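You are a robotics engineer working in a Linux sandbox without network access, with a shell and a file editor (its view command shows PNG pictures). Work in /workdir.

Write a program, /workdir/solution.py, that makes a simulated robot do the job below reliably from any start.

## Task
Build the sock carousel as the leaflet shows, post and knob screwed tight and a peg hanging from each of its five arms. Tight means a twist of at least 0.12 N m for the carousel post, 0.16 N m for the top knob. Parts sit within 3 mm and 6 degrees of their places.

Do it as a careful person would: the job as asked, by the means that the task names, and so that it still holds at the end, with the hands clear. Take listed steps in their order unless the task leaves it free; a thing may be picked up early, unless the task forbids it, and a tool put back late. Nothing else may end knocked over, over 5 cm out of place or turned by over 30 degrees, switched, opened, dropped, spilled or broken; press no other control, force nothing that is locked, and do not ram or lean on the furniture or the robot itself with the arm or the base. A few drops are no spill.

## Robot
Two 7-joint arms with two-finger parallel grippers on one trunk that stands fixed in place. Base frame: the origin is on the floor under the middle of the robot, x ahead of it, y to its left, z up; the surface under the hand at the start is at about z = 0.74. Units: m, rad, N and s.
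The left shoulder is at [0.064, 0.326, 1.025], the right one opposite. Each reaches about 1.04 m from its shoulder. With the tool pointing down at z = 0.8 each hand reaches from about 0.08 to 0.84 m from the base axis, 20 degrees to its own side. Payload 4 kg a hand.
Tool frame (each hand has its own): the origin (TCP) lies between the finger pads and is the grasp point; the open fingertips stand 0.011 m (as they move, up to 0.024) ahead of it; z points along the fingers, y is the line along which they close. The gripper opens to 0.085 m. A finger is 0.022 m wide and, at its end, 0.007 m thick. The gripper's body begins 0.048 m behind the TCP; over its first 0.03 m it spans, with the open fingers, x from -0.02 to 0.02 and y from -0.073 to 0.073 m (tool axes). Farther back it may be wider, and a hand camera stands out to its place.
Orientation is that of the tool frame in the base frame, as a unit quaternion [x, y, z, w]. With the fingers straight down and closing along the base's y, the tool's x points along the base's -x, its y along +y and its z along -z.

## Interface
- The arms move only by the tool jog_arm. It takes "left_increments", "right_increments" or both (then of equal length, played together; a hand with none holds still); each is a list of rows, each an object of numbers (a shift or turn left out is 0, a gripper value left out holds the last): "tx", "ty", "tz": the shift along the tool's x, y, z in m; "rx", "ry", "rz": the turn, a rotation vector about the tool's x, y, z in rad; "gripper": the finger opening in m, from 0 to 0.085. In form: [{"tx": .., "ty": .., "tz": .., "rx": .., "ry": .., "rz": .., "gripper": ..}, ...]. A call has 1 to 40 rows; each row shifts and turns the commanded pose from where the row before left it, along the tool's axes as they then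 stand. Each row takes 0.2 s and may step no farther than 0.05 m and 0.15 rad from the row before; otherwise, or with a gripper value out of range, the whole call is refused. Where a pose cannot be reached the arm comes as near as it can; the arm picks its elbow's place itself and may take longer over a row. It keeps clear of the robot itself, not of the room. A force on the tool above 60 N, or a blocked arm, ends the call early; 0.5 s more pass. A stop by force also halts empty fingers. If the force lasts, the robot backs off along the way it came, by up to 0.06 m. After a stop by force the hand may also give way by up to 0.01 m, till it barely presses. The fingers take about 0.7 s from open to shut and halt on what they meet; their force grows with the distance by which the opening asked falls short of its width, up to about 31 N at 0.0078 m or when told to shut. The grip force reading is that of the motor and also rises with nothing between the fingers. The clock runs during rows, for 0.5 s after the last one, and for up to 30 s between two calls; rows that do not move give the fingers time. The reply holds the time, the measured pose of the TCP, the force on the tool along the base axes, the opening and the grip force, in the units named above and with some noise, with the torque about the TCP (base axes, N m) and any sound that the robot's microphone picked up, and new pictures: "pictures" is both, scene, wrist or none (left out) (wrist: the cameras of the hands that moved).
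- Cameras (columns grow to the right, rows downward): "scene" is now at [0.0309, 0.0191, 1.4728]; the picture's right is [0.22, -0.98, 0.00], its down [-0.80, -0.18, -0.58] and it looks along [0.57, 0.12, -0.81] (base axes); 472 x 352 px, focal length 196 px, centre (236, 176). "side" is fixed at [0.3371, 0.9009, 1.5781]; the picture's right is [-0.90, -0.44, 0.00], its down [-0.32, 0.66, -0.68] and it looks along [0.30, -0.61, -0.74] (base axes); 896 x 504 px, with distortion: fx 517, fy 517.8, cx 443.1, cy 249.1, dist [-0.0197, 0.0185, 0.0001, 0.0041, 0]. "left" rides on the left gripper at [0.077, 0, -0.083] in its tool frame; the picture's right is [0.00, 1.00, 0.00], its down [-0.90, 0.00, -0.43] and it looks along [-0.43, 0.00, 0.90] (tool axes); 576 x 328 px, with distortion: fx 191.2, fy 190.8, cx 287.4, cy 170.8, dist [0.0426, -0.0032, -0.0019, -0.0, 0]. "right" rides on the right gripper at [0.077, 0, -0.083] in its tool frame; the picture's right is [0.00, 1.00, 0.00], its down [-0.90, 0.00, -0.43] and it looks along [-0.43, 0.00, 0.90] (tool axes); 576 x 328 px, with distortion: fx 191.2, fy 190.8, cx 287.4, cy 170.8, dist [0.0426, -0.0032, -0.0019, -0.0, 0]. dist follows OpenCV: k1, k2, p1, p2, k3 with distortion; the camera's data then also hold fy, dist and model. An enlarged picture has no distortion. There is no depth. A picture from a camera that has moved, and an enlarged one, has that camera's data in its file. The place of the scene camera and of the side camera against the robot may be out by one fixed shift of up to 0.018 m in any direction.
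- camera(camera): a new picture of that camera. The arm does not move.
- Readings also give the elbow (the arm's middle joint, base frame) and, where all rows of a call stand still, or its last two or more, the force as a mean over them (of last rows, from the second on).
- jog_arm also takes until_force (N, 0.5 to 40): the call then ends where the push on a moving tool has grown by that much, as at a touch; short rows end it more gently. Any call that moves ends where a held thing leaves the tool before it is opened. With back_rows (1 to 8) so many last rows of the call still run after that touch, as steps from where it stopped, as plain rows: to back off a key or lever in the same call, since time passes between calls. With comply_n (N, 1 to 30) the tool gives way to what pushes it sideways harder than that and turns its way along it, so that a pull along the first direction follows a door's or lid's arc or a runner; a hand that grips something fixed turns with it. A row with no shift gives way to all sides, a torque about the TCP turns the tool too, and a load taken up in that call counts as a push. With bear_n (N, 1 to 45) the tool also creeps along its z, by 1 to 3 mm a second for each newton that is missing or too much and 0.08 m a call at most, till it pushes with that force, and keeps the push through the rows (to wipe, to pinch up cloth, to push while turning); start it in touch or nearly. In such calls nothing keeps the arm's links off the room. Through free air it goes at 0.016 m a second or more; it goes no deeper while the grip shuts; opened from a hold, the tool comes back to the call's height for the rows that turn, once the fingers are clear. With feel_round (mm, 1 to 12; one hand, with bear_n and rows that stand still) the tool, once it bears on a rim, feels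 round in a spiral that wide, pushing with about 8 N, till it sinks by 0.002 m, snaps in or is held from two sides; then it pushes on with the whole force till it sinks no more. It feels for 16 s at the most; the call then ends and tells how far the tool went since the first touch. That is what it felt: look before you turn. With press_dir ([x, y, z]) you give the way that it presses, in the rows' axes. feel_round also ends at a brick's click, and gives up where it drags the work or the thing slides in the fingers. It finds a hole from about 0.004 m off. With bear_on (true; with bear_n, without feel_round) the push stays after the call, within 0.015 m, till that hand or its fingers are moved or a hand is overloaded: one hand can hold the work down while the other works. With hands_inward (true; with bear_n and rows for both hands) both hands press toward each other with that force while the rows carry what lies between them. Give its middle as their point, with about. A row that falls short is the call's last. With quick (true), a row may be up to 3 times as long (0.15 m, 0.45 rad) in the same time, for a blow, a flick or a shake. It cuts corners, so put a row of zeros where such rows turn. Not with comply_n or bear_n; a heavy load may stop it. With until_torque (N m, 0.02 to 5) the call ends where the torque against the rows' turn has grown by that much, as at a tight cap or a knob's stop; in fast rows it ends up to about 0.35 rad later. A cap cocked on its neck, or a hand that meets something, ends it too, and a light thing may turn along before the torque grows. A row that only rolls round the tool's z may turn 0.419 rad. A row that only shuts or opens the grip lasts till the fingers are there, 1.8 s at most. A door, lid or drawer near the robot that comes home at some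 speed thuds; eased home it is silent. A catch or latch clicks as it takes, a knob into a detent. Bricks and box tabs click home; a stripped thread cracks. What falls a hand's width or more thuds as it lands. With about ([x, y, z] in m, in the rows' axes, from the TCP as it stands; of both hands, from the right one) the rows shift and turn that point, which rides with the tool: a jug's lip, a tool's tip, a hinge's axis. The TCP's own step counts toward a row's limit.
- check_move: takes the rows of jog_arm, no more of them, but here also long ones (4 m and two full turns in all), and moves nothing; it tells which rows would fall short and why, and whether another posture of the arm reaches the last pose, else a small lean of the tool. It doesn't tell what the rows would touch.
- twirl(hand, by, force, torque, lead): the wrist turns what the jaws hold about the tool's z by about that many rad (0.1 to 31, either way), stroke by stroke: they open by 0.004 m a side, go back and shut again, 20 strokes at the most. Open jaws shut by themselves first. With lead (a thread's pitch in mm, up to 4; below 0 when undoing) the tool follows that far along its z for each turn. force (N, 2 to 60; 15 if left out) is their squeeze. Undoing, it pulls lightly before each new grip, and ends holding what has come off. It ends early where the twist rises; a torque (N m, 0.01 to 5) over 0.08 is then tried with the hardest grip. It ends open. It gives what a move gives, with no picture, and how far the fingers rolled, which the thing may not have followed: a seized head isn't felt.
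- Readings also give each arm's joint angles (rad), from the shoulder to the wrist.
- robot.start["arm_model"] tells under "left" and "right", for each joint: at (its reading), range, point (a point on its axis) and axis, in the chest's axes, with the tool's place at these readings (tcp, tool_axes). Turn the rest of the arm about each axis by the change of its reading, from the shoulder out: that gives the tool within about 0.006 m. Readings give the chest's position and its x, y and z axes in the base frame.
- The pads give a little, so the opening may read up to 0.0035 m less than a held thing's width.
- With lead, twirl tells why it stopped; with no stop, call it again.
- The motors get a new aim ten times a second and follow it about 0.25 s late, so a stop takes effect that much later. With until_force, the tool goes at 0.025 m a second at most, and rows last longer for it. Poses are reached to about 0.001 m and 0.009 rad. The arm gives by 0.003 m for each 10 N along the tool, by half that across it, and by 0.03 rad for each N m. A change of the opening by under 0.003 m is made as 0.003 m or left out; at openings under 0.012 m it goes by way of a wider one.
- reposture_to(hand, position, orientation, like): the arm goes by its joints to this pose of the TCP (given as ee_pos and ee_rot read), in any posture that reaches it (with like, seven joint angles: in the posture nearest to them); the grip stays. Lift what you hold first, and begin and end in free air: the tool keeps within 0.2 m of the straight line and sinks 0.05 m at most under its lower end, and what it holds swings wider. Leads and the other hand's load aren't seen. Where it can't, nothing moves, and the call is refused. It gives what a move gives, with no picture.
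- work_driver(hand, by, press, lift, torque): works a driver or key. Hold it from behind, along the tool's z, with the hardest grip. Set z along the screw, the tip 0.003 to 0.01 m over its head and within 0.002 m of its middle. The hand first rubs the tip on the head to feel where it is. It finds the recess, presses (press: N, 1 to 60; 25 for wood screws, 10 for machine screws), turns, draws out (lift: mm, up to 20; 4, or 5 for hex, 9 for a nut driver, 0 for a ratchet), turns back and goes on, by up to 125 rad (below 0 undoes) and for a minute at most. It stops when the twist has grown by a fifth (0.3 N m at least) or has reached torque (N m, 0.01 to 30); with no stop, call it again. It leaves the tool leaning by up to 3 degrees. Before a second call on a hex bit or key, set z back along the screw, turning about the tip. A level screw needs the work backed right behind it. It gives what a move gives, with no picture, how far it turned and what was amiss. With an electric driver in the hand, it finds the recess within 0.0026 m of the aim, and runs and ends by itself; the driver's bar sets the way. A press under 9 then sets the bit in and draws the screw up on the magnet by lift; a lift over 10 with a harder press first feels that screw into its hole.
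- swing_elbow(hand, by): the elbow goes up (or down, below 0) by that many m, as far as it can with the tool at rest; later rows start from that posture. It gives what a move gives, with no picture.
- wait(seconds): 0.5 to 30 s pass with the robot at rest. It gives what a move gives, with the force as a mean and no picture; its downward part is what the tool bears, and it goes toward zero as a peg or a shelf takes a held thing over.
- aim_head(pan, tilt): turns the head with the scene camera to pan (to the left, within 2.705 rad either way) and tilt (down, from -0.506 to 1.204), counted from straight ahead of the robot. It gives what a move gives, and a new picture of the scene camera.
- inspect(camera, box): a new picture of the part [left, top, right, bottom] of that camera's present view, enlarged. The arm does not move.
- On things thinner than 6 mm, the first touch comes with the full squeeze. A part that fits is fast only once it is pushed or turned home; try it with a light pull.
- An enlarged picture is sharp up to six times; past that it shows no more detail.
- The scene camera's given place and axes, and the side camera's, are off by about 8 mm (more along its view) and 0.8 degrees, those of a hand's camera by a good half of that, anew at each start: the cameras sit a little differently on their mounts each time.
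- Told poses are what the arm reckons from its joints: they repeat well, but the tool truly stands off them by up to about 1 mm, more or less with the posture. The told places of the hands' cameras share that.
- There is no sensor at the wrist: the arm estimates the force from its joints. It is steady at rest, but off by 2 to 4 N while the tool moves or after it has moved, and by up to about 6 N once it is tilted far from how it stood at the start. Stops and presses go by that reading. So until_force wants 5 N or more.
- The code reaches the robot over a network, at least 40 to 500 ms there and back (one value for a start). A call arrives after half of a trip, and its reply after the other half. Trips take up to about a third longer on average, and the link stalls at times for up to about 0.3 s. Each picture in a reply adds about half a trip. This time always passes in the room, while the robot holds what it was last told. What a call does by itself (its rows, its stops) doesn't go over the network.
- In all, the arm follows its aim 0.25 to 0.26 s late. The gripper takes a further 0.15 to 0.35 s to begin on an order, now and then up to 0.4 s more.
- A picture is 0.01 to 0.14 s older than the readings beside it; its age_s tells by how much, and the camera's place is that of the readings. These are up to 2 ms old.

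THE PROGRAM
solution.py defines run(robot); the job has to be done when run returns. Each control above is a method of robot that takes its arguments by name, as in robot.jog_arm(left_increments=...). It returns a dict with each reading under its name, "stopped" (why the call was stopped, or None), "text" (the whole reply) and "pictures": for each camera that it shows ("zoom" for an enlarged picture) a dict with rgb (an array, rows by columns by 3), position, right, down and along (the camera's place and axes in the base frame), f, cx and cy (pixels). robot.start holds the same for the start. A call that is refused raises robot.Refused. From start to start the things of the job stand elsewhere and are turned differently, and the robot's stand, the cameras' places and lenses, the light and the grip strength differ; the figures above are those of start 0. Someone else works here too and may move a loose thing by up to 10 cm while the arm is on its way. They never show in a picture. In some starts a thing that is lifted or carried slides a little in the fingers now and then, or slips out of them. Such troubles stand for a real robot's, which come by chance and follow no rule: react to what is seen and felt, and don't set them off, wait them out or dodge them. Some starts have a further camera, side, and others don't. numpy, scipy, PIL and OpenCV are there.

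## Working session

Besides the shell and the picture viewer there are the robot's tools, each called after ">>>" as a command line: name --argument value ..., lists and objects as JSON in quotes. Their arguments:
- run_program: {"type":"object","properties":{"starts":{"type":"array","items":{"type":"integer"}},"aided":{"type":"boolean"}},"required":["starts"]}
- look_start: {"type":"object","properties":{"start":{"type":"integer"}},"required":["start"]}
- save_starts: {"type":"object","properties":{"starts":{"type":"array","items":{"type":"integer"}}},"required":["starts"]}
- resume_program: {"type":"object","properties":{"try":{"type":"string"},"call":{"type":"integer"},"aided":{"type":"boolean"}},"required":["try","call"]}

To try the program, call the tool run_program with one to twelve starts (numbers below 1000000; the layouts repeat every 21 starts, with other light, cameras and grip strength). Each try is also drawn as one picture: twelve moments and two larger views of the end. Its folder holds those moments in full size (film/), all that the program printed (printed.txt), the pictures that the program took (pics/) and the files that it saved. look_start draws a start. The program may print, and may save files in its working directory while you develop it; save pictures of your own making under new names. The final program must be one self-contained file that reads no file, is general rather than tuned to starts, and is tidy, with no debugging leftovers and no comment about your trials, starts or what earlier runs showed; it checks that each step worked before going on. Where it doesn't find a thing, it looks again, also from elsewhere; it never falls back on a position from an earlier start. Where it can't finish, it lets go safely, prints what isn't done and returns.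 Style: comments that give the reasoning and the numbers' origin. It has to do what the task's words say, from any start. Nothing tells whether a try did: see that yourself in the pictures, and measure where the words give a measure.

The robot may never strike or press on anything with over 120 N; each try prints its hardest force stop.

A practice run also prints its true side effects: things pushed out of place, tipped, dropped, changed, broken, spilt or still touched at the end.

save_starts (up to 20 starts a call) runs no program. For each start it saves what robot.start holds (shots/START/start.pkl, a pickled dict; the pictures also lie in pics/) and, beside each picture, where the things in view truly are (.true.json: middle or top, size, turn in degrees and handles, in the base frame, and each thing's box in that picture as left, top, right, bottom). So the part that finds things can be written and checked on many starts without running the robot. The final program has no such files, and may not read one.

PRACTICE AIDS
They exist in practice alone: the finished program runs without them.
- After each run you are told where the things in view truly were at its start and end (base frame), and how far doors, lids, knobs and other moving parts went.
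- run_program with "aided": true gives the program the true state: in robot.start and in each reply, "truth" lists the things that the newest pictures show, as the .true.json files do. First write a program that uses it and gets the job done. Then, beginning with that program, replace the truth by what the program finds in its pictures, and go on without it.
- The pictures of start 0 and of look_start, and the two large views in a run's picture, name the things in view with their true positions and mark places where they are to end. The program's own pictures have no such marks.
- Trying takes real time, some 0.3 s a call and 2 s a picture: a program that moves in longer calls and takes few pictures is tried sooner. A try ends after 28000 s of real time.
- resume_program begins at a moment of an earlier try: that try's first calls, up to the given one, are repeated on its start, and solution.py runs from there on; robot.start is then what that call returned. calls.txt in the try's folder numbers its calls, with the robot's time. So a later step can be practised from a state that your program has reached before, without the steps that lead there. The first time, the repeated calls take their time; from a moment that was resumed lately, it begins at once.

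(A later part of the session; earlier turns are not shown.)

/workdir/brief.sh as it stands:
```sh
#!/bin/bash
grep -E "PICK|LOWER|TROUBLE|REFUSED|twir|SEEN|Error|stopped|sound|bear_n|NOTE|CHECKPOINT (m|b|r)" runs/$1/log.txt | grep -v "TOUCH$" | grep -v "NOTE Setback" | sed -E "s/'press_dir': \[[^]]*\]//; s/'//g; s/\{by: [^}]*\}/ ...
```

>>> run_program --starts '[2,9,10,11,12,13,14,15,16,17,18,19]' --aided true

```text
start 2: the program ran to its end; ended at 1475 s after 423 calls; force stops 0; side effects: none; picture: runs/024_start2/film.png
truly, at the start (base frame, m): iron foot middle [0.511, 0.019, 0.761], turned 92.0 degrees; carousel hub middle [0.546, -0.124, 0.752], turned 118.0 degrees; carousel arm middle [0.588, 0.189, 0.747], turned 33.0 degrees; hanging peg middle [0.665, -0.07, 0.749], turned 133.0 degrees; carousel arm middle [0.736, 0.106, 0.747], turned -89.0 degrees; hanging peg middle [0.774, -0.189, 0.749], turned 117.0 degrees; carousel arm middle [0.411, 0.161, 0.747], turned -144.0 degrees; hanging peg middle [0.807, -0.029, 0.749], turned -154.0 degrees; carousel arm middle [0.628, 0.353, 0.759], turned 102.0 degrees; hanging peg middle [0.485, -0.338, 0.749], turned -110.0 degrees; carousel arm middle [0.668, 0.361, 0.759], turned 102.0 degrees; hanging peg middle [0.382, -0.261, 0.749], turned -167.0 degrees; locking disc middle [0.34, -0.056, 0.745], turned -7.0 degrees; carousel post middle [0.64, 0.022, 0.755], turned -107.0 degrees; top knob middle [0.712, 0.233, 0.752], turned -179.0 degrees; peg rack middle [0.6, -0.255, 0.771], turned -90.0 degrees
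truly, at the end (base frame, m): iron foot middle [0.511, 0.019, 0.761], turned 92.0 degrees; carousel hub middle [0.51, 0.02, 0.906], turned -113.0 degrees; carousel arm middle [0.484, -0.045, 0.915], turned -112.0 degrees; hanging peg middle [0.483, 0.131, 0.909], turned 137.0 degrees; carousel arm middle [0.57, 0.057, 0.915], turned 32.0 degrees; hanging peg middle [0.595, -0.058, 0.909], turned -154.0 degrees; carousel arm middle [0.495, 0.088, 0.915], turned 103.0 degrees; hanging peg middle [0.609, 0.081, 0.908], turned 1.0 degrees; carousel arm middle [0.441, 0.026, 0.915], turned 175.0 degrees; hanging peg middle [0.397, 0.028, 0.908], turned -124.0 degrees; carousel arm middle [0.562, -0.027, 0.915], turned -42.0 degrees; hanging peg middle [0.466, -0.088, 0.909], turned 101.0 degrees; locking disc middle [0.511, 0.02, 0.935], turned -153.0 degrees; carousel post middle [0.511, 0.019, 0.86], turned -56.0 degrees; top knob middle [0.511, 0.019, 0.952], turned -157.0 degrees; arm rest middle [0.59, 0.332, 0.751], turned -78.0 degrees
The carousel is built.

start 9: the simulator could not run this start; take another

start 10: the program ran to its end; ended at 1461 s after 440 calls; force stops 0; side effects: none; picture: runs/024_start10/film.png
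truly, at the start (base frame, m): iron foot middle [0.66, 0.01, 0.761], turned -90.0 degrees; carousel hub middle [0.636, 0.175, 0.752], turned 97.0 degrees; carousel arm middle [0.598, 0.324, 0.759], turned 98.0 degrees; hanging peg middle [0.508, -0.169, 0.749], turned 175.0 degrees; carousel arm middle [0.376, 0.126, 0.747], turned 21.0 degrees; hanging peg middle [0.514, -0.015, 0.749], turned -153.0 degrees; carousel arm middle [0.679, 0.336, 0.759], turned 98.0 degrees; hanging peg middle [0.805, -0.037, 0.749], turned 87.0 degrees; carousel arm middle [0.498, 0.109, 0.747], turned -90.0 degrees; hanging peg middle [0.582, -0.141, 0.749], turned -18.0 degrees; carousel arm middle [0.766, 0.202, 0.747], turned 137.0 degrees; hanging peg middle [0.762, -0.322, 0.749], turned 67.0 degrees; locking disc middle [0.884, 0.08, 0.745], turned 146.0 degrees; carousel post middle [0.642, -0.099, 0.755], turned -36.0 degrees; top knob middle [0.675, -0.172, 0.752], turned 93.0 degrees; arm rest middle [0.681, 0.324, 0.751], turned -82.0 degrees
truly, at the end (base frame, m): iron foot middle [0.634, 0.023, 0.761], turned -90.0 degrees; carousel hub middle [0.633, 0.023, 0.906], turned 103.0 degrees; carousel arm middle [0.686, -0.024, 0.915], turned -42.0 degrees; hanging peg middle [0.732, 0.082, 0.909], turned 31.0 degrees; carousel arm middle [0.694, 0.058, 0.915], turned 30.0 degrees; hanging peg middle [0.588, -0.084, 0.909], turned -173.0 degrees; carousel arm middle [0.616, 0.091, 0.915], turned 105.0 degrees; hanging peg middle [0.517, 0.032, 0.908], turned 117.0 degrees; carousel arm middle [0.606, -0.041, 0.915], turned -114.0 degrees; hanging peg middle [0.605, 0.136, 0.908], turned 71.0 degrees; carousel arm middle [0.564, 0.029, 0.915], turned 175.0 degrees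; hanging peg middle [0.72, -0.055, 0.908], turned 170.0 degrees; locking disc middle [0.635, 0.023, 0.935], turned 6.0 degrees; carousel post middle [0.634, 0.023, 0.86], turned -149.0 degrees; top knob middle [0.634, 0.023, 0.952], turned -124.0 degrees
The carousel is built.

start 11: the program ran to its end; ended at 1598 s after 482 calls; force stops 0; side effects: none; picture: runs/024_start11/film.png
truly, at the start (base frame, m): iron foot middle [0.558, 0.146, 0.761], turned -87.0 degrees; carousel hub middle [0.398, 0.469, 0.752], turned -65.0 degrees; carousel arm middle [0.72, 0.151, 0.747], turned -81.0 degrees; hanging peg middle [0.516, -0.105, 0.78], turned -90.0 degrees; carousel arm middle [0.519, 0.402, 0.759], turned 85.0 degrees; hanging peg middle [0.398, -0.167, 0.749], turned 58.0 degrees; carousel arm middle [0.383, 0.102, 0.747], turned -102.0 degrees; hanging peg middle [0.6, -0.105, 0.78], turned -90.0 degrees; carousel arm middle [0.6, 0.395, 0.759], turned 85.0 degrees; hanging peg middle [0.408, -0.005, 0.749], turned -104.0 degrees; carousel arm middle [0.641, 0.391, 0.759], turned 85.0 degrees; hanging peg middle [0.542, -0.17, 0.749], turned 73.0 degrees; locking disc middle [0.559, -0.022, 0.745], turned -101.0 degrees; carousel post middle [0.793, -0.029, 0.755], turned 36.0 degrees; top knob middle [0.821, 0.145, 0.752], turned 62.0 degrees; peg rack middle [0.6, -0.105, 0.771], turned -90.0 degrees
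truly, at the end (base frame, m): iron foot middle [0.558, 0.147, 0.761], turned -88.0 degrees; carousel hub middle [0.558, 0.147, 0.906], turned 166.0 degrees; carousel arm middle [0.551, 0.216, 0.915], turned 96.0 degrees; hanging peg middle [0.547, 0.26, 0.908], turned -46.0 degrees; carousel arm middle [0.601, 0.092, 0.915], turned -52.0 degrees; hanging peg middle [0.443, 0.171, 0.908], turned 78.0 degrees; carousel arm middle [0.521, 0.088, 0.915], turned -121.0 degrees; hanging peg middle [0.496, 0.05, 0.908], turned 62.0 degrees; carousel arm middle [0.623, 0.173, 0.915], turned 21.0 degrees; hanging peg middle [0.629, 0.055, 0.909], turned -169.0 degrees; carousel arm middle [0.489, 0.162, 0.915], turned 169.0 degrees; hanging peg middle [0.665, 0.189, 0.908], turned 171.0 degrees; locking disc middle [0.558, 0.146, 0.935], turned 35.0 degrees; carousel post middle [0.558, 0.147, 0.86], turned 167.0 degrees; top knob middle [0.558, 0.147, 0.952], turned 32.0 degrees; arm rest middle [0.558, 0.386, 0.751], turned -95.0 degrees
The peg was felt to go home, but cannot be made out in the pictures.
The carousel is built.

start 12: the program ran to its end; ended at 566 s after 140 calls; force stops 0; side effects: none; picture: runs/024_start12/film.png
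truly, at the start (base frame, m): iron foot middle [0.562, 0.068, 0.761], turned -94.0 degrees; carousel hub middle [0.385, 0.035, 0.752], turned 167.0 degrees; carousel arm middle [0.28, 0.261, 0.747], turned 136.0 degrees; hanging peg middle [0.78, -0.084, 0.749], turned 68.0 degrees; carousel arm middle [0.623, 0.39, 0.759], turned 64.0 degrees; hanging peg middle [0.333, -0.18, 0.749], turned 153.0 degrees; carousel arm middle [0.433, 0.274, 0.747], turned 124.0 degrees; hanging peg middle [0.54, -0.087, 0.749], turned 22.0 degrees; carousel arm middle [0.697, 0.354, 0.759], turned 64.0 degrees; hanging peg middle [0.624, -0.29, 0.749], turned 160.0 degrees; carousel arm middle [0.753, 0.035, 0.747], turned -90.0 degrees; hanging peg middle [0.551, -0.342, 0.749], turned -131.0 degrees; locking disc middle [0.39, -0.07, 0.745], turned 132.0 degrees; carousel post middle [0.785, -0.216, 0.755], turned -142.0 degrees; top knob middle [0.709, 0.247, 0.752], turned 163.0 degrees; peg rack middle [0.6, -0.205, 0.771], turned -90.0 degrees
truly, at the end (base frame, m): iron foot middle [0.562, 0.068, 0.761], turned -94.0 degrees; carousel hub middle [0.385, 0.035, 0.752], turned 167.0 degrees; carousel arm middle [0.28, 0.261, 0.747], turned 136.0 degrees; hanging peg middle [0.78, -0.084, 0.749], turned 68.0 degrees; carousel arm middle [0.623, 0.39, 0.759], turned 64.0 degrees; hanging peg middle [0.333, -0.18, 0.749], turned 153.0 degrees; carousel arm middle [0.433, 0.274, 0.747], turned 124.0 degrees; hanging peg middle [0.54, -0.087, 0.749], turned 22.0 degrees; carousel arm middle [0.697, 0.354, 0.759], turned 64.0 degrees; hanging peg middle [0.624, -0.29, 0.749], turned 160.0 degrees; carousel arm middle [0.753, 0.035, 0.747], turned -90.0 degrees; hanging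 peg middle [0.551, -0.342, 0.749], turned -131.0 degrees; locking disc middle [0.39, -0.07, 0.745], turned 132.0 degrees; carousel post middle [0.359, 0.14, 0.832], turned -127.0 degrees; top knob middle [0.709, 0.247, 0.752], turned 163.0 degrees; peg rack middle [0.6, -0.205, 0.771], turned -90.0 degrees
Giving up.
Not mounted: post, hub, arm, arm, arm, arm, arm, disc, knob, peg, peg, peg, peg, peg.

start 13: the program ran to its end; ended at 1308 s after 447 calls; force stops 0; side effects: none; picture: runs/024_start13/film.png
truly, at the start (base frame, m): iron foot middle [0.56, 0.01, 0.761], turned -90.0 degrees; carousel hub middle [0.702, -0.05, 0.752], turned -19.0 degrees; carousel arm middle [0.424, 0.23, 0.747], turned 2.0 degrees; hanging peg middle [0.407, 0.009, 0.749], turned -46.0 degrees; carousel arm middle [0.524, 0.148, 0.747], turned 164.0 degrees; hanging peg middle [0.717, -0.342, 0.749], turned 25.0 degrees; carousel arm middle [0.381, 0.092, 0.747], turned -148.0 degrees; hanging peg middle [0.532, -0.119, 0.749], turned -87.0 degrees; carousel arm middle [0.42, 0.378, 0.747], turned 7.0 degrees; hanging peg middle [0.416, -0.342, 0.749], turned -85.0 degrees; carousel arm middle [0.67, 0.325, 0.759], turned 95.0 degrees; hanging peg middle [0.517, -0.183, 0.749], turned -102.0 degrees; locking disc middle [0.376, -0.201, 0.745], turned -122.0 degrees; carousel post middle [0.768, -0.167, 0.755], turned -154.0 degrees; top knob middle [0.319, 0.259, 0.752], turned 95.0 degrees; peg rack middle [0.6, -0.255, 0.771], turned -90.0 degrees
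truly, at the end (base frame, m): iron foot middle [0.56, 0.01, 0.761], turned -90.0 degrees; carousel hub middle [0.56, 0.011, 0.906], turned -37.0 degrees; carousel arm middle [0.542, 0.078, 0.915], turned 104.0 degrees; hanging peg middle [0.443, 0.008, 0.908], turned 118.0 degrees; carousel arm middle [0.617, -0.029, 0.915], turned -34.0 degrees; hanging peg middle [0.655, -0.055, 0.909], turned 177.0 degrees; carousel arm middle [0.49, 0.01, 0.915], turned -179.0 degrees; hanging peg middle [0.531, 0.124, 0.908], turned -13.0 degrees; carousel arm middle [0.539, -0.056, 0.915], turned -107.0 degrees; hanging peg middle [0.527, -0.101, 0.908], turned -167.0 degrees; carousel arm middle [0.617, 0.051, 0.915], turned 34.0 degrees; hanging peg middle [0.654, 0.077, 0.908], turned 99.0 degrees; locking disc middle [0.56, 0.011, 0.935], turned -40.0 degrees; carousel post middle [0.56, 0.01, 0.86], turned -94.0 degrees; top knob middle [0.56, 0.01, 0.952], turned 176.0 degrees; peg rack middle [0.6, -0.255, 0.771], turned -90.0 degrees
The carousel is built.

start 14: the program ran to its end; ended at 1374 s after 405 calls; force stops 0; side effects: none; picture: runs/024_start14/film.png
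truly, at the start (base frame, m): iron foot middle [0.56, -0.026, 0.761], turned -92.0 degrees; carousel hub middle [0.694, 0.049, 0.752], turned 98.0 degrees; carousel arm middle [0.502, 0.245, 0.759], turned 109.0 degrees; hanging peg middle [0.385, -0.364, 0.749], turned -143.0 degrees; carousel arm middle [0.355, 0.15, 0.747], turned 100.0 degrees; hanging peg middle [0.82, -0.221, 0.749], turned 130.0 degrees; carousel arm middle [0.361, -0.088, 0.747], turned 147.0 degrees; hanging peg middle [0.819, -0.135, 0.749], turned -95.0 degrees; carousel arm middle [0.566, 0.139, 0.747], turned -163.0 degrees; hanging peg middle [0.768, -0.031, 0.749], turned -90.0 degrees; carousel arm middle [0.658, 0.298, 0.759], turned 109.0 degrees; hanging peg middle [0.53, -0.23, 0.749], turned -110.0 degrees; locking disc middle [0.423, -0.179, 0.745], turned 75.0 degrees; carousel post middle [0.491, -0.368, 0.755], turned -134.0 degrees; top knob middle [0.684, -0.092, 0.752], turned -1.0 degrees; peg rack middle [0.6, -0.305, 0.771], turned -90.0 degrees
truly, at the end (base frame, m): iron foot middle [0.56, -0.026, 0.761], turned -92.0 degrees; carousel hub middle [0.56, -0.025, 0.906], turned 69.0 degrees; carousel arm middle [0.579, -0.093, 0.915], turned -74.0 degrees; hanging peg middle [0.677, -0.029, 0.909], turned 145.0 degrees; carousel arm middle [0.502, -0.064, 0.915], turned -147.0 degrees; hanging peg middle [0.468, 0.047, 0.908], turned 91.0 degrees; carousel arm middle [0.63, -0.028, 0.915], turned -3.0 degrees; hanging peg middle [0.464, -0.09, 0.909], turned -176.0 degrees; carousel arm middle [0.505, 0.018, 0.915], turned 141.0 degrees; hanging peg middle [0.591, -0.135, 0.908], turned -164.0 degrees; carousel arm middle [0.585, 0.041, 0.915], turned 69.0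 degrees; hanging peg middle [0.601, 0.082, 0.908], turned -20.0 degrees; locking disc middle [0.56, -0.026, 0.935], turned 127.0 degrees; carousel post middle [0.56, -0.026, 0.86], turned -99.0 degrees; top knob middle [0.56, -0.026, 0.952], turned 112.0 degrees; peg rack middle [0.6, -0.305, 0.771], turned -90.0 degrees
The carousel is built.

start 15: the program ran to its end; ended at 1398 s after 409 calls; force stops 0; side effects: none; picture: runs/024_start15/film.png
truly, at the start (base frame, m): iron foot middle [0.507, -0.122, 0.761], turned -93.0 degrees; carousel hub middle [0.349, 0.048, 0.752], turned -105.0 degrees; carousel arm middle [0.68, -0.168, 0.747], turned -128.0 degrees; hanging peg middle [0.808, -0.236, 0.749], turned -45.0 degrees; carousel arm middle [0.437, 0.123, 0.747], turned -83.0 degrees; hanging peg middle [0.376, -0.384, 0.749], turned 57.0 degrees; carousel arm middle [0.563, 0.267, 0.747], turned -38.0 degrees; hanging peg middle [0.576, -0.501, 0.749], turned 40.0 degrees; carousel arm middle [0.627, 0.041, 0.747], turned -160.0 degrees; hanging peg middle [0.562, -0.303, 0.749], turned -166.0 degrees; carousel arm middle [0.69, 0.155, 0.759], turned 89.0 degrees; hanging peg middle [0.768, -0.416, 0.749], turned -2.0 degrees; locking disc middle [0.674, -0.054, 0.745], turned -112.0 degrees; carousel post middle [0.315, -0.236, 0.755], turned 16.0 degrees; top knob middle [0.734, 0.046, 0.752], turned -66.0 degrees; arm rest middle [0.608, 0.144, 0.751], turned -91.0 degrees
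truly, at the end (base frame, m): iron foot middle [0.507, -0.122, 0.761], turned -93.0 degrees; carousel hub middle [0.507, -0.122, 0.906], turned 34.0 degrees; carousel arm middle [0.488, -0.055, 0.915], turned 106.0 degrees; hanging peg middle [0.471, -0.231, 0.908], turned -169.0 degrees; carousel arm middle [0.438, -0.119, 0.915], turned 177.0 degrees; hanging peg middle [0.476, -0.01, 0.908], turned 73.0 degrees; carousel arm middle [0.485, -0.188, 0.915], turned -108.0 degrees; hanging peg middle [0.599, -0.191, 0.908], turned 172.0 degrees; carousel arm middle [0.564, -0.163, 0.915], turned -36.0 degrees; hanging peg middle [0.394, -0.117, 0.908], turned 58.0 degrees; carousel arm middle [0.564, -0.081, 0.915], turned 37.0 degrees; hanging peg middle [0.6, -0.053, 0.909], turned -23.0 degrees; locking disc middle [0.507, -0.122, 0.935], turned 33.0 degrees; carousel post middle [0.507, -0.122, 0.86], turned -15.0 degrees; top knob middle [0.507, -0.122, 0.952], turned -113.0 degrees; peg rack middle [0.6, -0.405, 0.771], turned -90.0 degrees
The carousel is built.

start 16: the program ran to its end; ended at 1718 s after 546 calls; force stops 0; side effects: none; picture: runs/024_start16/film.png
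truly, at the start (base frame, m): iron foot middle [0.6, 0.061, 0.761], turned -85.0 degrees; carousel hub middle [0.424, 0.221, 0.752], turned 38.0 degrees; carousel arm middle [0.645, 0.454, 0.747], turned -24.0 degrees; hanging peg middle [0.46, 0.099, 0.749], turned -29.0 degrees; carousel arm middle [0.556, 0.19, 0.747], turned -15.0 degrees; hanging peg middle [0.407, -0.295, 0.749], turned 149.0 degrees; carousel arm middle [0.644, 0.32, 0.759], turned 95.0 degrees; hanging peg middle [0.755, 0.011, 0.749], turned 46.0 degrees; carousel arm middle [0.685, 0.323, 0.759], turned 95.0 degrees; hanging peg middle [0.411, -0.128, 0.749], turned -168.0 degrees; carousel arm middle [0.45, 0.341, 0.747], turned -164.0 degrees; hanging peg middle [0.727, 0.171, 0.749], turned 124.0 degrees; locking disc middle [0.555, -0.089, 0.745], turned 50.0 degrees; carousel post middle [0.833, -0.234, 0.755], turned -103.0 degrees; top knob middle [0.872, 0.102, 0.752], turned -63.0 degrees; peg rack middle [0.65, -0.205, 0.771], turned -90.0 degrees
truly, at the end (base frame, m): iron foot middle [0.6, 0.061, 0.761], turned -85.0 degrees; carousel hub middle [0.6, 0.061, 0.906], turned 1.0 degrees; carousel arm middle [0.622, -0.006, 0.915], turned -72.0 degrees; hanging peg middle [0.508, 0.131, 0.908], turned -4.0 degrees; carousel arm middle [0.545, 0.103, 0.915], turned 142.0 degrees; hanging peg middle [0.636, -0.048, 0.908], turned -13.0 degrees; carousel arm middle [0.624, 0.126, 0.915], turned 69.0 degrees; hanging peg middle [0.715, 0.057, 0.909], turned -177.0 degrees; carousel arm middle [0.67, 0.059, 0.915], turned -2.0 degrees; hanging peg middle [0.508, -0.007, 0.909], turned -146.0 degrees; carousel arm middle [0.543, 0.02, 0.915], turned -145.0 degrees; hanging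 peg middle [0.639, 0.17, 0.908], turned 12.0 degrees; locking disc middle [0.6, 0.061, 0.935], turned -59.0 degrees; carousel post middle [0.6, 0.061, 0.86], turned -11.0 degrees; top knob middle [0.6, 0.061, 0.952], turned -137.0 degrees; arm rest middle [0.645, 0.308, 0.751], turned -85.0 degrees
The carousel is built.

start 17: the program ran to its end; ended at 1590 s after 488 calls; force stops 0; side effects: none; picture: runs/024_start17/film.png
truly, at the start (base frame, m): iron foot middle [0.598, 0.026, 0.761], turned -85.0 degrees; carousel hub middle [0.751, 0.143, 0.752], turned 164.0 degrees; carousel arm middle [0.554, 0.4, 0.747], turned -20.0 degrees; hanging peg middle [0.652, -0.115, 0.749], turned -33.0 degrees; carousel arm middle [0.468, 0.071, 0.747], turned 105.0 degrees; hanging peg middle [0.617, -0.383, 0.749], turned 146.0 degrees; carousel arm middle [0.666, 0.29, 0.759], turned 69.0 degrees; hanging peg middle [0.445, -0.153, 0.749], turned 118.0 degrees; carousel arm middle [0.395, 0.285, 0.747], turned -91.0 degrees; hanging peg middle [0.449, -0.228, 0.749], turned 96.0 degrees; carousel arm middle [0.72, -0.009, 0.747], turned -89.0 degrees; hanging peg middle [0.838, -0.282, 0.749], turned -20.0 degrees; locking disc middle [0.492, -0.344, 0.745], turned 150.0 degrees; carousel post middle [0.556, -0.161, 0.755], turned 126.0 degrees; top knob middle [0.797, -0.009, 0.752], turned -154.0 degrees; peg rack middle [0.65, -0.255, 0.771], turned -90.0 degrees
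truly, at the end (base frame, m): iron foot middle [0.598, 0.026, 0.761], turned -85.0 degrees; carousel hub middle [0.597, 0.026, 0.906], turned 142.0 degrees; carousel arm middle [0.619, -0.04, 0.915], turned -71.0 degrees; hanging peg middle [0.639, 0.133, 0.908], turned -21.0 degrees; carousel arm middle [0.623, 0.091, 0.915], turned 68.0 degrees; hanging peg middle [0.504, -0.043, 0.908], turned -173.0 degrees; carousel arm middle [0.543, 0.07, 0.915], turned 141.0 degrees; hanging peg middle [0.713, 0.021, 0.909], turned 8.0 degrees; carousel arm middle [0.667, 0.023, 0.915], turned -3.0 degrees; hanging peg middle [0.633, -0.085, 0.908], turned 172.0 degrees; carousel arm middle [0.54, -0.015, 0.915], turned -144.0 degrees; hanging peg middle [0.509, 0.098, 0.908], turned 172.0 degrees; locking disc middle [0.598, 0.027, 0.935], turned 152.0 degrees; carousel post middle [0.598, 0.026, 0.86], turned -81.0 degrees; top knob middle [0.598, 0.026, 0.952], turned -128.0 degrees; peg rack middle [0.65, -0.255, 0.771], turned -90.0 degrees
The carousel is built.

start 18: the program ran to its end; ended at 1456 s after 463 calls; force stops 0; side effects: none; picture: runs/024_start18/film.png
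truly, at the start (base frame, m): iron foot middle [0.555, -0.086, 0.761], turned -93.0 degrees; carousel hub middle [0.384, -0.111, 0.752], turned 88.0 degrees; carousel arm middle [0.574, 0.056, 0.747], turned 153.0 degrees; hanging peg middle [0.495, -0.448, 0.749], turned -91.0 degrees; carousel arm middle [0.38, 0.274, 0.747], turned 19.0 degrees; hanging peg middle [0.8, -0.367, 0.749], turned 121.0 degrees; carousel arm middle [0.392, 0.087, 0.747], turned -74.0 degrees; hanging peg middle [0.59, -0.251, 0.749], turned 141.0 degrees; carousel arm middle [0.623, 0.181, 0.759], turned 88.0 degrees; hanging peg middle [0.565, -0.441, 0.749], turned 93.0 degrees; carousel arm middle [0.71, 0.049, 0.747], turned 74.0 degrees; hanging peg middle [0.791, -0.06, 0.749], turned 28.0 degrees; locking disc middle [0.512, -0.261, 0.745], turned -154.0 degrees; carousel post middle [0.786, -0.245, 0.755], turned 26.0 degrees; top knob middle [0.677, -0.081, 0.752], turned -159.0 degrees; peg rack middle [0.6, -0.355, 0.771], turned -90.0 degrees
truly, at the end (base frame, m): iron foot middle [0.555, -0.086, 0.761], turned -93.0 degrees; carousel hub middle [0.555, -0.086, 0.906], turned 98.0 degrees; carousel arm middle [0.485, -0.074, 0.915], turned 170.0 degrees; hanging peg middle [0.635, -0.17, 0.909], turned 137.0 degrees; carousel arm middle [0.522, -0.148, 0.915], turned -118.0 degrees; hanging peg middle [0.44, -0.067, 0.909], turned 49.0 degrees; carousel arm middle [0.604, -0.136, 0.915], turned -45.0 degrees; hanging peg middle [0.501, -0.191, 0.908], turned -177.0 degrees; carousel arm middle [0.618, -0.056, 0.915], turned 26.0 degrees; hanging peg middle [0.658, -0.037, 0.909], turned 178.0 degrees; carousel arm middle [0.544, -0.017, 0.915], turned 99.0 degrees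; hanging peg middle [0.535, 0.028, 0.908], turned 68.0 degrees; locking disc middle [0.556, -0.086, 0.935], turned 95.0 degrees; carousel post middle [0.555, -0.086, 0.86], turned 89.0 degrees; top knob middle [0.555, -0.086, 0.952], turned -73.0 degrees; peg rack middle [0.6, -0.355, 0.771], turned -90.0 degrees
The carousel is built.

start 19: the program ran to its end; ended at 1352 s after 388 calls; force stops 0; side effects: none; picture: runs/024_start19/film.png
truly, at the start (base frame, m): iron foot middle [0.61, 0.11, 0.761], turned -90.0 degrees; carousel hub middle [0.571, 0.285, 0.752], turned 91.0 degrees; carousel arm middle [0.428, 0.355, 0.747], turned 124.0 degrees; hanging peg middle [0.85, -0.012, 0.749], turned -57.0 degrees; carousel arm middle [0.617, 0.392, 0.759], turned 90.0 degrees; hanging peg middle [0.435, 0.013, 0.749], turned 23.0 degrees; carousel arm middle [0.703, 0.28, 0.747], turned -156.0 degrees; hanging peg middle [0.434, 0.109, 0.749], turned 54.0 degrees; carousel arm middle [0.561, 0.496, 0.747], turned 179.0 degrees; hanging peg middle [0.578, -0.064, 0.749], turned 9.0 degrees; carousel arm middle [0.74, 0.392, 0.759], turned 90.0 degrees; hanging peg middle [0.492, -0.115, 0.749], turned -70.0 degrees; locking disc middle [0.524, -0.289, 0.745], turned 135.0 degrees; carousel post middle [0.763, 0.181, 0.755], turned -64.0 degrees; top knob middle [0.489, 0.198, 0.752], turned 109.0 degrees; peg rack middle [0.65, -0.155, 0.771], turned -90.0 degrees
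truly, at the end (base frame, m): iron foot middle [0.61, 0.11, 0.761], turned -90.0 degrees; carousel hub middle [0.61, 0.11, 0.906], turned 39.0 degrees; carousel arm middle [0.664, 0.154, 0.915], turned 39.0 degrees; hanging peg middle [0.581, -0.003, 0.909], turned -165.0 degrees; carousel arm middle [0.669, 0.071, 0.915], turned -34.0 degrees; hanging peg middle [0.568, 0.217, 0.909], turned 113.0 degrees; carousel arm middle [0.592, 0.042, 0.915], turned -105.0 degrees; hanging peg middle [0.698, 0.183, 0.908], turned 102.0 degrees; carousel arm middle [0.585, 0.175, 0.915], turned 111.0 degrees; hanging peg middle [0.706, 0.045, 0.908], turned 179.0 degrees; carousel arm middle [0.54, 0.106, 0.915], turned -177.0 degrees; hanging peg middle [0.493, 0.103, 0.908], turned 122.0 degrees; locking disc middle [0.61, 0.11, 0.935], turned 172.0 degrees; carousel post middle [0.61, 0.11, 0.86], turned -29.0 degrees; top knob middle [0.61, 0.11, 0.952], turned 132.0 degrees; arm rest middle [0.658, 0.38, 0.751], turned -90.0 degrees
The carousel is built.
```

```bash
cd /workdir && ./brief.sh 024_start12 230; for r in runs/024_*; do echo $r; grep -E "TROUBLE|REFUSED|NOTE The (peg|arm|hub|knob|post|disc)|END" $r/log.txt | cut -c1-130; done | grep -v "start12" | head -70
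```

```text
[ 120.3 #47] SEEN holder block [0.67, -0.09, 0.751] -90.0 0
[ 133.8 #56] CP bearings
[ 178.8 #60] PICK right post(lying 0.83) at [ 785.33 -217.9 754.12] grasp [-15.64 0. 85.24] tilt 10/10 open 32 way 1 -> lying [280.33 94. 754.05] cost 1.69
[ 211.4 #66] SEEN carousel post [0.358, 0.139, 0.784] 157.0 88
[ 214.2 #69] SEEN carousel post [0.358, 0.14, 0.759] 139.0 89
[ 216.2 #70] LOWER [0. 0. 0.] above -0.6 of 0.0 nose [ 0.71 -0.43 0.16]
[ 219.6 #72] CP moved post
[ 250.2 #76] PICK left post(lying 0.92) at [355.97 143.72 754.51] grasp [-13.7 0. 86.5] tilt 39/50 open 42 way 1 -> on end [359.99 139.99 740. ] cost 1.14
[ 280.1 #86] LOWER [0. 0. 0.] above -0.5 of 0.0 nose [ 0.64 0.35 -0.42]
[ 283.7 #88] CP moved post
[ 308.2 #93] PICK right post(on end 0.95) at [361.02 140.41 832.31] grasp [ 0. 0. 138.76] tilt 0/0 open 52 way 1 -> seat [561.44 68.98 768.5 ] cost 3.25
[ 319.3 #97] jog_ r {} [0.3595, 0.14, 0.9372] F [0.0, 0.0, -3.3] Tz -0.04 w 0.0099 stopped in row 6 (right hand): the held thing left the tool; the commanded pose is now the measured one
[ 319.3 #97] TROUBLE the post has slipped
[ 406.6 #131] TROUBLE no post can be taken as it lies
[ 439.0 #133] TROUBLE no post can be taken as it lies
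[ 469.9 #135] TROUBLE no post can be taken as it lies
[ 500.9 #137] TROUBLE no post can be taken as it lies
[ 531.8 #139] TROUBLE no post can be taken as it lies
[ 531.8 #139] TROUBLE too many setbacks in a row
[ 531.8 #139] NOTE Giving up.
[ 566.4 #140] NOTE Not mounted: post, hub, arm, arm, arm, arm, arm, disc, knob, peg, peg, peg, peg, peg.
runs/024_start10
[1367.3 #406] REFUSED reposture_to {'hand': 'left', 'position': [0.729, 0.095, 1.021], 'like': [-0.217, 0.888, -0.381, 1.125, -0.8
[1461.1 #439] END cpu 218.60179325
runs/024_start11
[ 183.3 #63] REFUSED reposture_to {'hand': 'left', 'position': [0.55, -0.187, 1.07], 'like': [0.65, 0.875, -0.773, 0.636, 0.764, 1
[ 191.5 #64] REFUSED reposture_to {'hand': 'left', 'position': [0.55, -0.187, 1.07], 'like': [0.65, 0.875, -0.773, 0.636, 0.764, 1
[ 254.6 #82] TROUBLE the fingers did not get round the part
[ 640.4 #172] REFUSED reposture_to {'hand': 'right', 'position': [0.557, 0.158, 1.085], 'like': [0.598, 0.949, -0.325, 0.302, -0.0
[ 649.4 #173] REFUSED reposture_to {'hand': 'right', 'position': [0.557, 0.158, 1.085], 'like': [0.598, 0.949, -0.325, 0.302, -0.0
[1324.0 #377] NOTE The peg was felt to go home, but cannot be made out in the pictures.
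[1440.1 #425] REFUSED reposture_to {'hand': 'right', 'position': [0.679, 0.058, 1.06], 'like': [0.032, 1.038, -0.343, 0.818, -0.96
[1497.3 #443] TROUBLE neither hand can get a view
[1597.5 #477] END cpu 339.670497366
[ 319.3 #97] TROUBLE the post has slipped
[ 406.6 #131] TROUBLE no post can be taken as it lies
[ 439.0 #133] TROUBLE no post can be taken as it lies
[ 469.9 #135] TROUBLE no post can be taken as it lies
[ 500.9 #137] TROUBLE no post can be taken as it lies
[ 531.8 #139] TROUBLE no post can be taken as it lies
[ 531.8 #139] TROUBLE too many setbacks in a row
[ 566.4 #140] END cpu 565.548457168
runs/024_start13
[1079.6 #352] REFUSED reposture_to {'hand': 'left', 'position': [0.643, 0.077, 1.023], 'like': [0.266, 0.524, -0.584, 1.715, 1.433
[1179.5 #391] REFUSED reposture_to {'hand': 'right', 'position': [0.668, -0.116, 1.036], 'like': [-0.218, 1.086, -0.336, 0.788, -0
[1307.8 #445] END cpu 186.161577225
runs/024_start14
[ 311.3 #103] REFUSED reposture_to {'hand': 'right', 'position': [0.44, -0.42, 1.12], 'like': [-1.089, 0.472, -1.387, 1.391, 0.465
[1373.7 #404] END cpu 213.367753668
runs/024_start15
[ 188.8 #64] TROUBLE the left arm stopped on its way: stopped (left hand): the arm was blocked (forearm on something outside); the
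[1183.0 #335] REFUSED reposture_to {'hand': 'right', 'position': [0.594, -0.248, 1.034], 'like': [-0.623, 0.817, -0.41, 1.433, -0.
[1398.2 #408] END cpu 212.251539055
runs/024_start16
[ 924.4 #302] TROUBLE neither hand can get a view
[1456.4 #446] REFUSED reposture_to {'hand': 'left', 'position': [0.639, -0.037, 1.026], 'like': [0.157, 0.924, -0.356, 0.737, -0.4
[1568.4 #487] REFUSED reposture_to {'hand': 'right', 'position': [0.715, 0.046, 1.023], 'like': [0.11, 1.013, -0.342, 0.684, -0.57
[1622.8 #507] REFUSED reposture_to {'hand': 'left', 'position': [0.641, 0.187, 1.018], 'like': [-0.392, 0.991, -0.357, 1.076, -0.8
[1622.8 #507] REFUSED reposture_to {'hand': 'left', 'position': [0.652, 0.184, 1.018], 'like': [-0.203, 0.962, -0.353, 0.727, -0.4
[1718.3 #542] END cpu 326.47987568
runs/024_start17
[ 779.0 #249] TROUBLE the arm has slid too far in the fingers
[1348.1 #402] REFUSED reposture_to {'hand': 'right', 'position': [0.622, -0.139, 1.046], 'like': [-0.416, 0.682, -0.465, 1.48, -0.
[1418.1 #425] REFUSED reposture_to {'hand': 'left', 'position': [0.712, 0.034, 1.14], 'like': [-0.116, 1.038, -0.34, 0.719, -1.11,
[1418.1 #425] REFUSED reposture_to {'hand': 'left', 'position': [0.545, -0.103, 1.0], 'like': [0.299, 0.951, -0.358, 0.773, -0.416
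[1546.5 #468] REFUSED reposture_to {'hand': 'left', 'position': [0.641, 0.15, 1.07], 'like': [-0.345, 1.008, -0.353, 1.042, -1.033
[1546.5 #468] REFUSED reposture_to {'hand': 'left', 'position': [0.453, 0.015, 1.041], 'like': [0.276, 0.751, -0.201, 0.989, -0.42
[1590.3 #483] END cpu 259.495224776
runs/024_start18
[ 838.5 #286] TROUBLE the disc has slipped
[1382.3 #434] REFUSED reposture_to {'hand': 'right', 'position': [0.512, 0.009, 1.06], 'like': [0.465, 0.675, -0.421, 0.898, 0.258
[1413.0 #445] REFUSED reposture_to {'hand': 'right', 'position': [0.429, -0.058, 1.14], 'like': [1.3, 0.658, 0.001, 1.672, 1.275, 
[1413.0 #445] REFUSED reposture_to {'hand': 'right', 'position': [0.564, -0.186, 1.025], 'like': [0.566, 0.797, -0.138, 1.0, 0.711
[1455.5 #460] END cpu 224.588330578
runs/024_start19
[1048.2 #278] REFUSED reposture_to {'hand': 'right', 'position': [0.572, -0.061, 1.023], 'like': [-0.135, 0.777, -0.413, 1.195, -0
[1351.4 #387] END cpu 211.281743825
runs/024_start2
[1474.7 #423] END cpu 220.302817313
runs/024_start9
```

```bash
cd /workdir && ls -l --time-style=full-iso runs/024_start*/film.png runs/024_start9 | cut -c30-140 | head -16; sed -n '/#56\]/,/#70\]/p' runs/024_start15/log.txt | cut -c1-260; grep -B4 "neither hand" runs/024_start1[16]/log.txt | cut -c1-200
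```

```text
462 1970-01-01 00:00:00.000000000 +0000 runs/024_start10/film.png
835 1970-01-01 00:00:00.000000000 +0000 runs/024_start11/film.png
605 1970-01-01 00:00:00.000000000 +0000 runs/024_start12/film.png
023 1970-01-01 00:00:00.000000000 +0000 runs/024_start13/film.png
259 1970-01-01 00:00:00.000000000 +0000 runs/024_start14/film.png
783 1970-01-01 00:00:00.000000000 +0000 runs/024_start15/film.png
405 1970-01-01 00:00:00.000000000 +0000 runs/024_start16/film.png
828 1970-01-01 00:00:00.000000000 +0000 runs/024_start17/film.png
641 1970-01-01 00:00:00.000000000 +0000 runs/024_start18/film.png
591 1970-01-01 00:00:00.000000000 +0000 runs/024_start19/film.png
195 1970-01-01 00:00:00.000000000 +0000 runs/024_start2/film.png



198 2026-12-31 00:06:18.613816747 +0000 c0060.pkl
454 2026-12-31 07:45:55.390299274 +0000 log.txt
[ 163.0 #56] search v56 peg moved [-1.7   0.4  -0.46] [0.49 0.19 0.25] support 0.86/197
[ 163.0 #56] search v56 post moved [-2.36  0.41 -0.65] [-0.17 -0.77 -0.17] support 0.70/433
[ 163.0 #56] search v56 post moved [ 0.54 -0.78 -0.23] [-0.4  -0.15  3.91] support 0.37/456
[ 163.0 #56] search v56 post moved [-2.72  0.11  0.25] [ 0.11 -0.1  -0.24] support 0.65/352
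[ 163.0 #56] search v56 peg moved [ 0.1  -0.51 -0.53] [ 0.27  0.19 -2.1 ] support 0.85/197
[ 163.0 #56] search v56 peg moved [-0.16 -0.77  0.31] [ 0.58  0.03 -2.  ] support 0.68/197
[ 163.0 #56] search v56 arm moved [-2.45 -0.91  1.63] [-0.32 -1.47 -1.76] support 0.53/232
[ 163.0 #56] search v56 arm moved [ 7.9   4.15 -1.33] [1.21 0.82 0.21] support 0.48/203
[ 163.0 #56] search v56 post moved [-2.84  1.73 -0.58] [ 0.21 -0.38  1.75] support 0.67/433
[ 163.0 #56] search v56 post moved [ 1.13 -3.63  0.02] [-0.33 -0.59  2.83] support 0.33/455
[ 163.0 #56] search v56 post moved [-3.95  3.33  0.18] [-0.29 -0.46  1.79] support 0.62/354
[ 163.0 #56] search v56 post moved [-4.19 -1.57 -0.07] [-0.13 -0.57  0.78] support 0.38/456
[ 163.0 #56] search v56 post moved [-6.85 -0.28 -0.41] [ 0.26 -0.25 -3.32] support 0.64/433
[ 163.0 #56] search v56 post moved [-2.18  3.06  0.  ] [ 0.75 -0.35  3.07] support 0.22/435
[ 163.0 #56] search v56 post moved [ 0.91 -5.29 -0.44] [0.06 0.44 3.65] support 0.48/353
[ 163.0 #56] search v56 post moved [-4.76 -1.92 -0.41] [ 0.34 -0.22  4.4 ] support 0.41/261
[ 163.0 #56] search v56 post moved [ 0.25 -4.08  0.07] [-0.15 -0.06  4.33] support 0.39/432
[ 163.0 #56] PICK left post(lying 0.95) at [ 315.12 -236.28  754.02] grasp [-16.81   0.    68.12] tilt 21/70 open 42 way 1 -> on end [360.01 260.01 740.  ] cost 1.91
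[ 171.5 #57]    repo l {} [0.304, -0.2394, 0.8645] [-0.17 -0.19 -0.21] F [3.5, 0.9, 3.4] Tz 0.03 w 0.0426 
[ 172.8 #58]    repo l {} [0.3279, -0.2321, 0.7991] [ 0.1   0.47 -0.05] F [4.0, 0.1, 2.2] Tz 0.14 w 0.0426 
[ 174.9 #59]    jog_ l {'until_force': 10} [0.3383, -0.23, 0.7711]  F [2.3, -2.2, 3.3] Tz 0.28 w 0.0426 
[ 176.2 #60]    jog_ l {} [0.3381, -0.23, 0.7708]  F [1.9, -1.4, 4.0] Tz 0.19 w 0.0201 
[ 178.4 #61]    jog_ l {} [0.3376, -0.2298, 0.8515]  F [2.6, -0.1, 1.4] Tz 0.02 w 0.0201 
[ 180.9 #62]    repo l {} [0.3211, -0.2347, 0.8987] [ 0.34 -0.28  0.35] F [2.9, -0.2, 1.3] Tz 0.02 w 0.0201 
[ 186.9 #63]    repo l {} [0.3684, 0.2746, 1.0697] [ 0.22  0.42 -0.3 ] F [-0.7, 1.2, 0.5] Tz 0.28 w 0.0201 
[ 188.8 #64]    repo l {} [0.381, 0.2765, 0.9] [12.82  2.32 62.93] F [0.6, 2.1, -0.6] Tz 0.25 w 0.0201 the left forearm leant on something, up to 20 N | stops so far: 1 | stopped (left hand): the arm was blocked (forearm on something outside); the commanded po
[ 188.8 #64] TROUBLE the left arm stopped on its way: stopped (left hand): the arm was blocked (forearm on something outside); the commanded pose is now the measured one
[ 188.8 #64] NOTE Setback: the left arm stopped on its way: stopped (left hand): the arm was blocked (forearm on something outside); the commanded pose is now the measured one.
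[ 190.6 #65]    jog_ l {'until_force': 20} [0.381, 0.2766, 0.921]  F [0.7, 2.4, -1.1] Tz -0.04 w 0.0201 stops so far: 1
[ 196.9 #66]    repo l {} [0.284, -0.2143, 1.0701] [-0.08 -0.07  0.1 ] F [3.8, -0.8, 2.7] Tz -0.02 w 0.0201 stops so far: 1
[ 199.2 #67]    repo l {} [0.3383, -0.2297, 0.8509] [ 0.38  0.03 -0.16] F [4.1, 0.5, -0.4] Tz 0.01 w 0.0201 stops so far: 1
[ 204.1 #68]    jog_ l {'until_force': 7.0} [0.3384, -0.2294, 0.7717]  F [3.7, 0.5, 2.4] Tz 0.18 w 0.0201 stops so far: 1
[ 205.4 #69]    jog_ l {} [0.3383, -0.2297, 0.7718]  F [1.7, -0.2, 1.6] Tz -0.05 w 0.03 stops so far: 1
[ 207.5 #70]    jog_ l {} [0.3172, -0.2355, 0.8285]  F [4.0, -1.0, 3.1] Tz 0.16 w 0.03 stops so far: 1
runs/024_start11/log.txt-[1488.1 #440]    repo l {} [0.5314, 0.2332, 1.0605] [ 0.01  0.57 -0.1 ] F [-0.2, 2.6, -1.3] Tz 0.05 w 0.0357 
runs/024_start11/log.txt-[1488.1 #441] search v441 peg's head moved [ 5.82  3.76 -0.32] [-0.  0.  0.] support 0.63/70
runs/024_start11/log.txt-[1497.3 #442]    repo l {} [0.5392, 0.2898, 1.0608] [-0.46 -0.05  0.2 ] F [0.6, 1.1, 0.2] Tz 0.11 w 0.0357 
runs/024_start11/log.txt-[1497.3 #443] search v443 peg's head moved [ 4.89 -1.27 -0.33] [ 0. -0.  0.] support 0.45/70
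runs/024_start11/log.txt:[1497.3 #443] TROUBLE neither hand can get a view
runs/024_start11/log.txt:[1497.3 #443] NOTE Setback: neither hand can get a view.
--
runs/024_start16/log.txt-[ 914.9 #299]    repo l {} [0.6178, 0.0551, 1.0855] [-0.11  0.06 -0.29] F [-0.4, -1.7, -0.4] Tz 0.29 w 0.0224 
runs/024_start16/log.txt-[ 914.9 #300] search v300 arm moved [-2.31 -9.94 -5.81] [0.   0.42 7.47] support 0.18/216
runs/024_start16/log.txt-[ 924.4 #301]    repo l {} [0.6409, 0.1083, 1.0858] [-0.12  0.26  0.01] F [-0.5, -1.0, -0.6] Tz 0.14 w 0.0224 
runs/024_start16/log.txt-[ 924.4 #302] search v302 arm moved [-1.32  4.54 -7.43] [-0.1   6.64 -5.12] support 0.24/246
runs/024_start16/log.txt:[ 924.4 #302] TROUBLE neither hand can get a view
runs/024_start16/log.txt:[ 924.4 #302] NOTE Setback: neither hand can get a view.
```

```bash
cd /workdir && ls -l --time-style=full-iso runs/024_start9 | awk '{print $5,$6,substr($7,1,8),$9}' | sort -k2,3 | (head -4; echo ...; tail -12); ls runs/024_start9 | wc -l; wc -l runs/024_start9/log.txt; tail -12 runs/024_start9/log.txt | cut -c1-220; grep -E "PICK|TROUBLE|CHECK|Error" runs/024_start9/log.txt | cut -c1-180 | (head -12; echo; tail -5)
```

```text
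   
115026 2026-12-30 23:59:06 solution.py
0 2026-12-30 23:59:07 printed.txt
231416 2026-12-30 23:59:25 v0004.pkl
...
34
44473 runs/024_start9/log.txt
[ 215.3 #78] search v78 rack moved [5.64 7.49 0.41] [-0.03  0.27  3.35] support 0.42/459
[ 215.3 #78] search v78 rack moved [5.64 7.49 0.41] [-0.03  0.27  3.35] support 0.42/459
[ 215.3 #78] search v78 rack moved [5.64 7.49 0.41] [-0.03  0.27  3.35] support 0.42/459
[ 215.3 #78] search v78 rack moved [5.64 7.49 0.41] [-0.03  0.27  3.35] support 0.42/459
[ 215.3 #78] search v78 rack moved [5.64 7.49 0.41] [-0.03  0.27  3.35] support 0.42/459
[ 215.3 #78] search v78 rack moved [5.64 7.49 0.41] [-0.03  0.27  3.35] support 0.42/459
[ 215.3 #78] search v78 rack moved [5.64 7.49 0.41] [-0.03  0.27  3.35] support 0.42/459
[ 215.3 #78] search v78 rack moved [5.64 7.49 0.41] [-0.03  0.27  3.35] support 0.42/459
[ 215.3 #78] search v78 rack moved [5.64 7.49 0.41] [-0.03  0.27  3.35] support 0.42/459
[ 215.3 #78] search v78 rack moved [5.64 7.49 0.41] [-0.03  0.27  3.35] support 0.42/459
[ 215.3 #78] search v78 rack moved [5.64 7.49 0.41] [-0.03  0.27  3.35] support 0.42/459
[ 215.3 #78] search v78 rack moved [5.64 7.49 0.41] [-0.03  0.27  3.35] support 0.42/459
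[ 138.8 #60] CHECKPOINT bearings
[ 173.2 #63] PICK left knob(upright 0.90) at [771.7  249.78 752.35] grasp [-1.82  1.05 27.9 ] tilt 10/10 open 54 way 1 -> upright [599.99 -60.01 740.  ] cost 0.10
```

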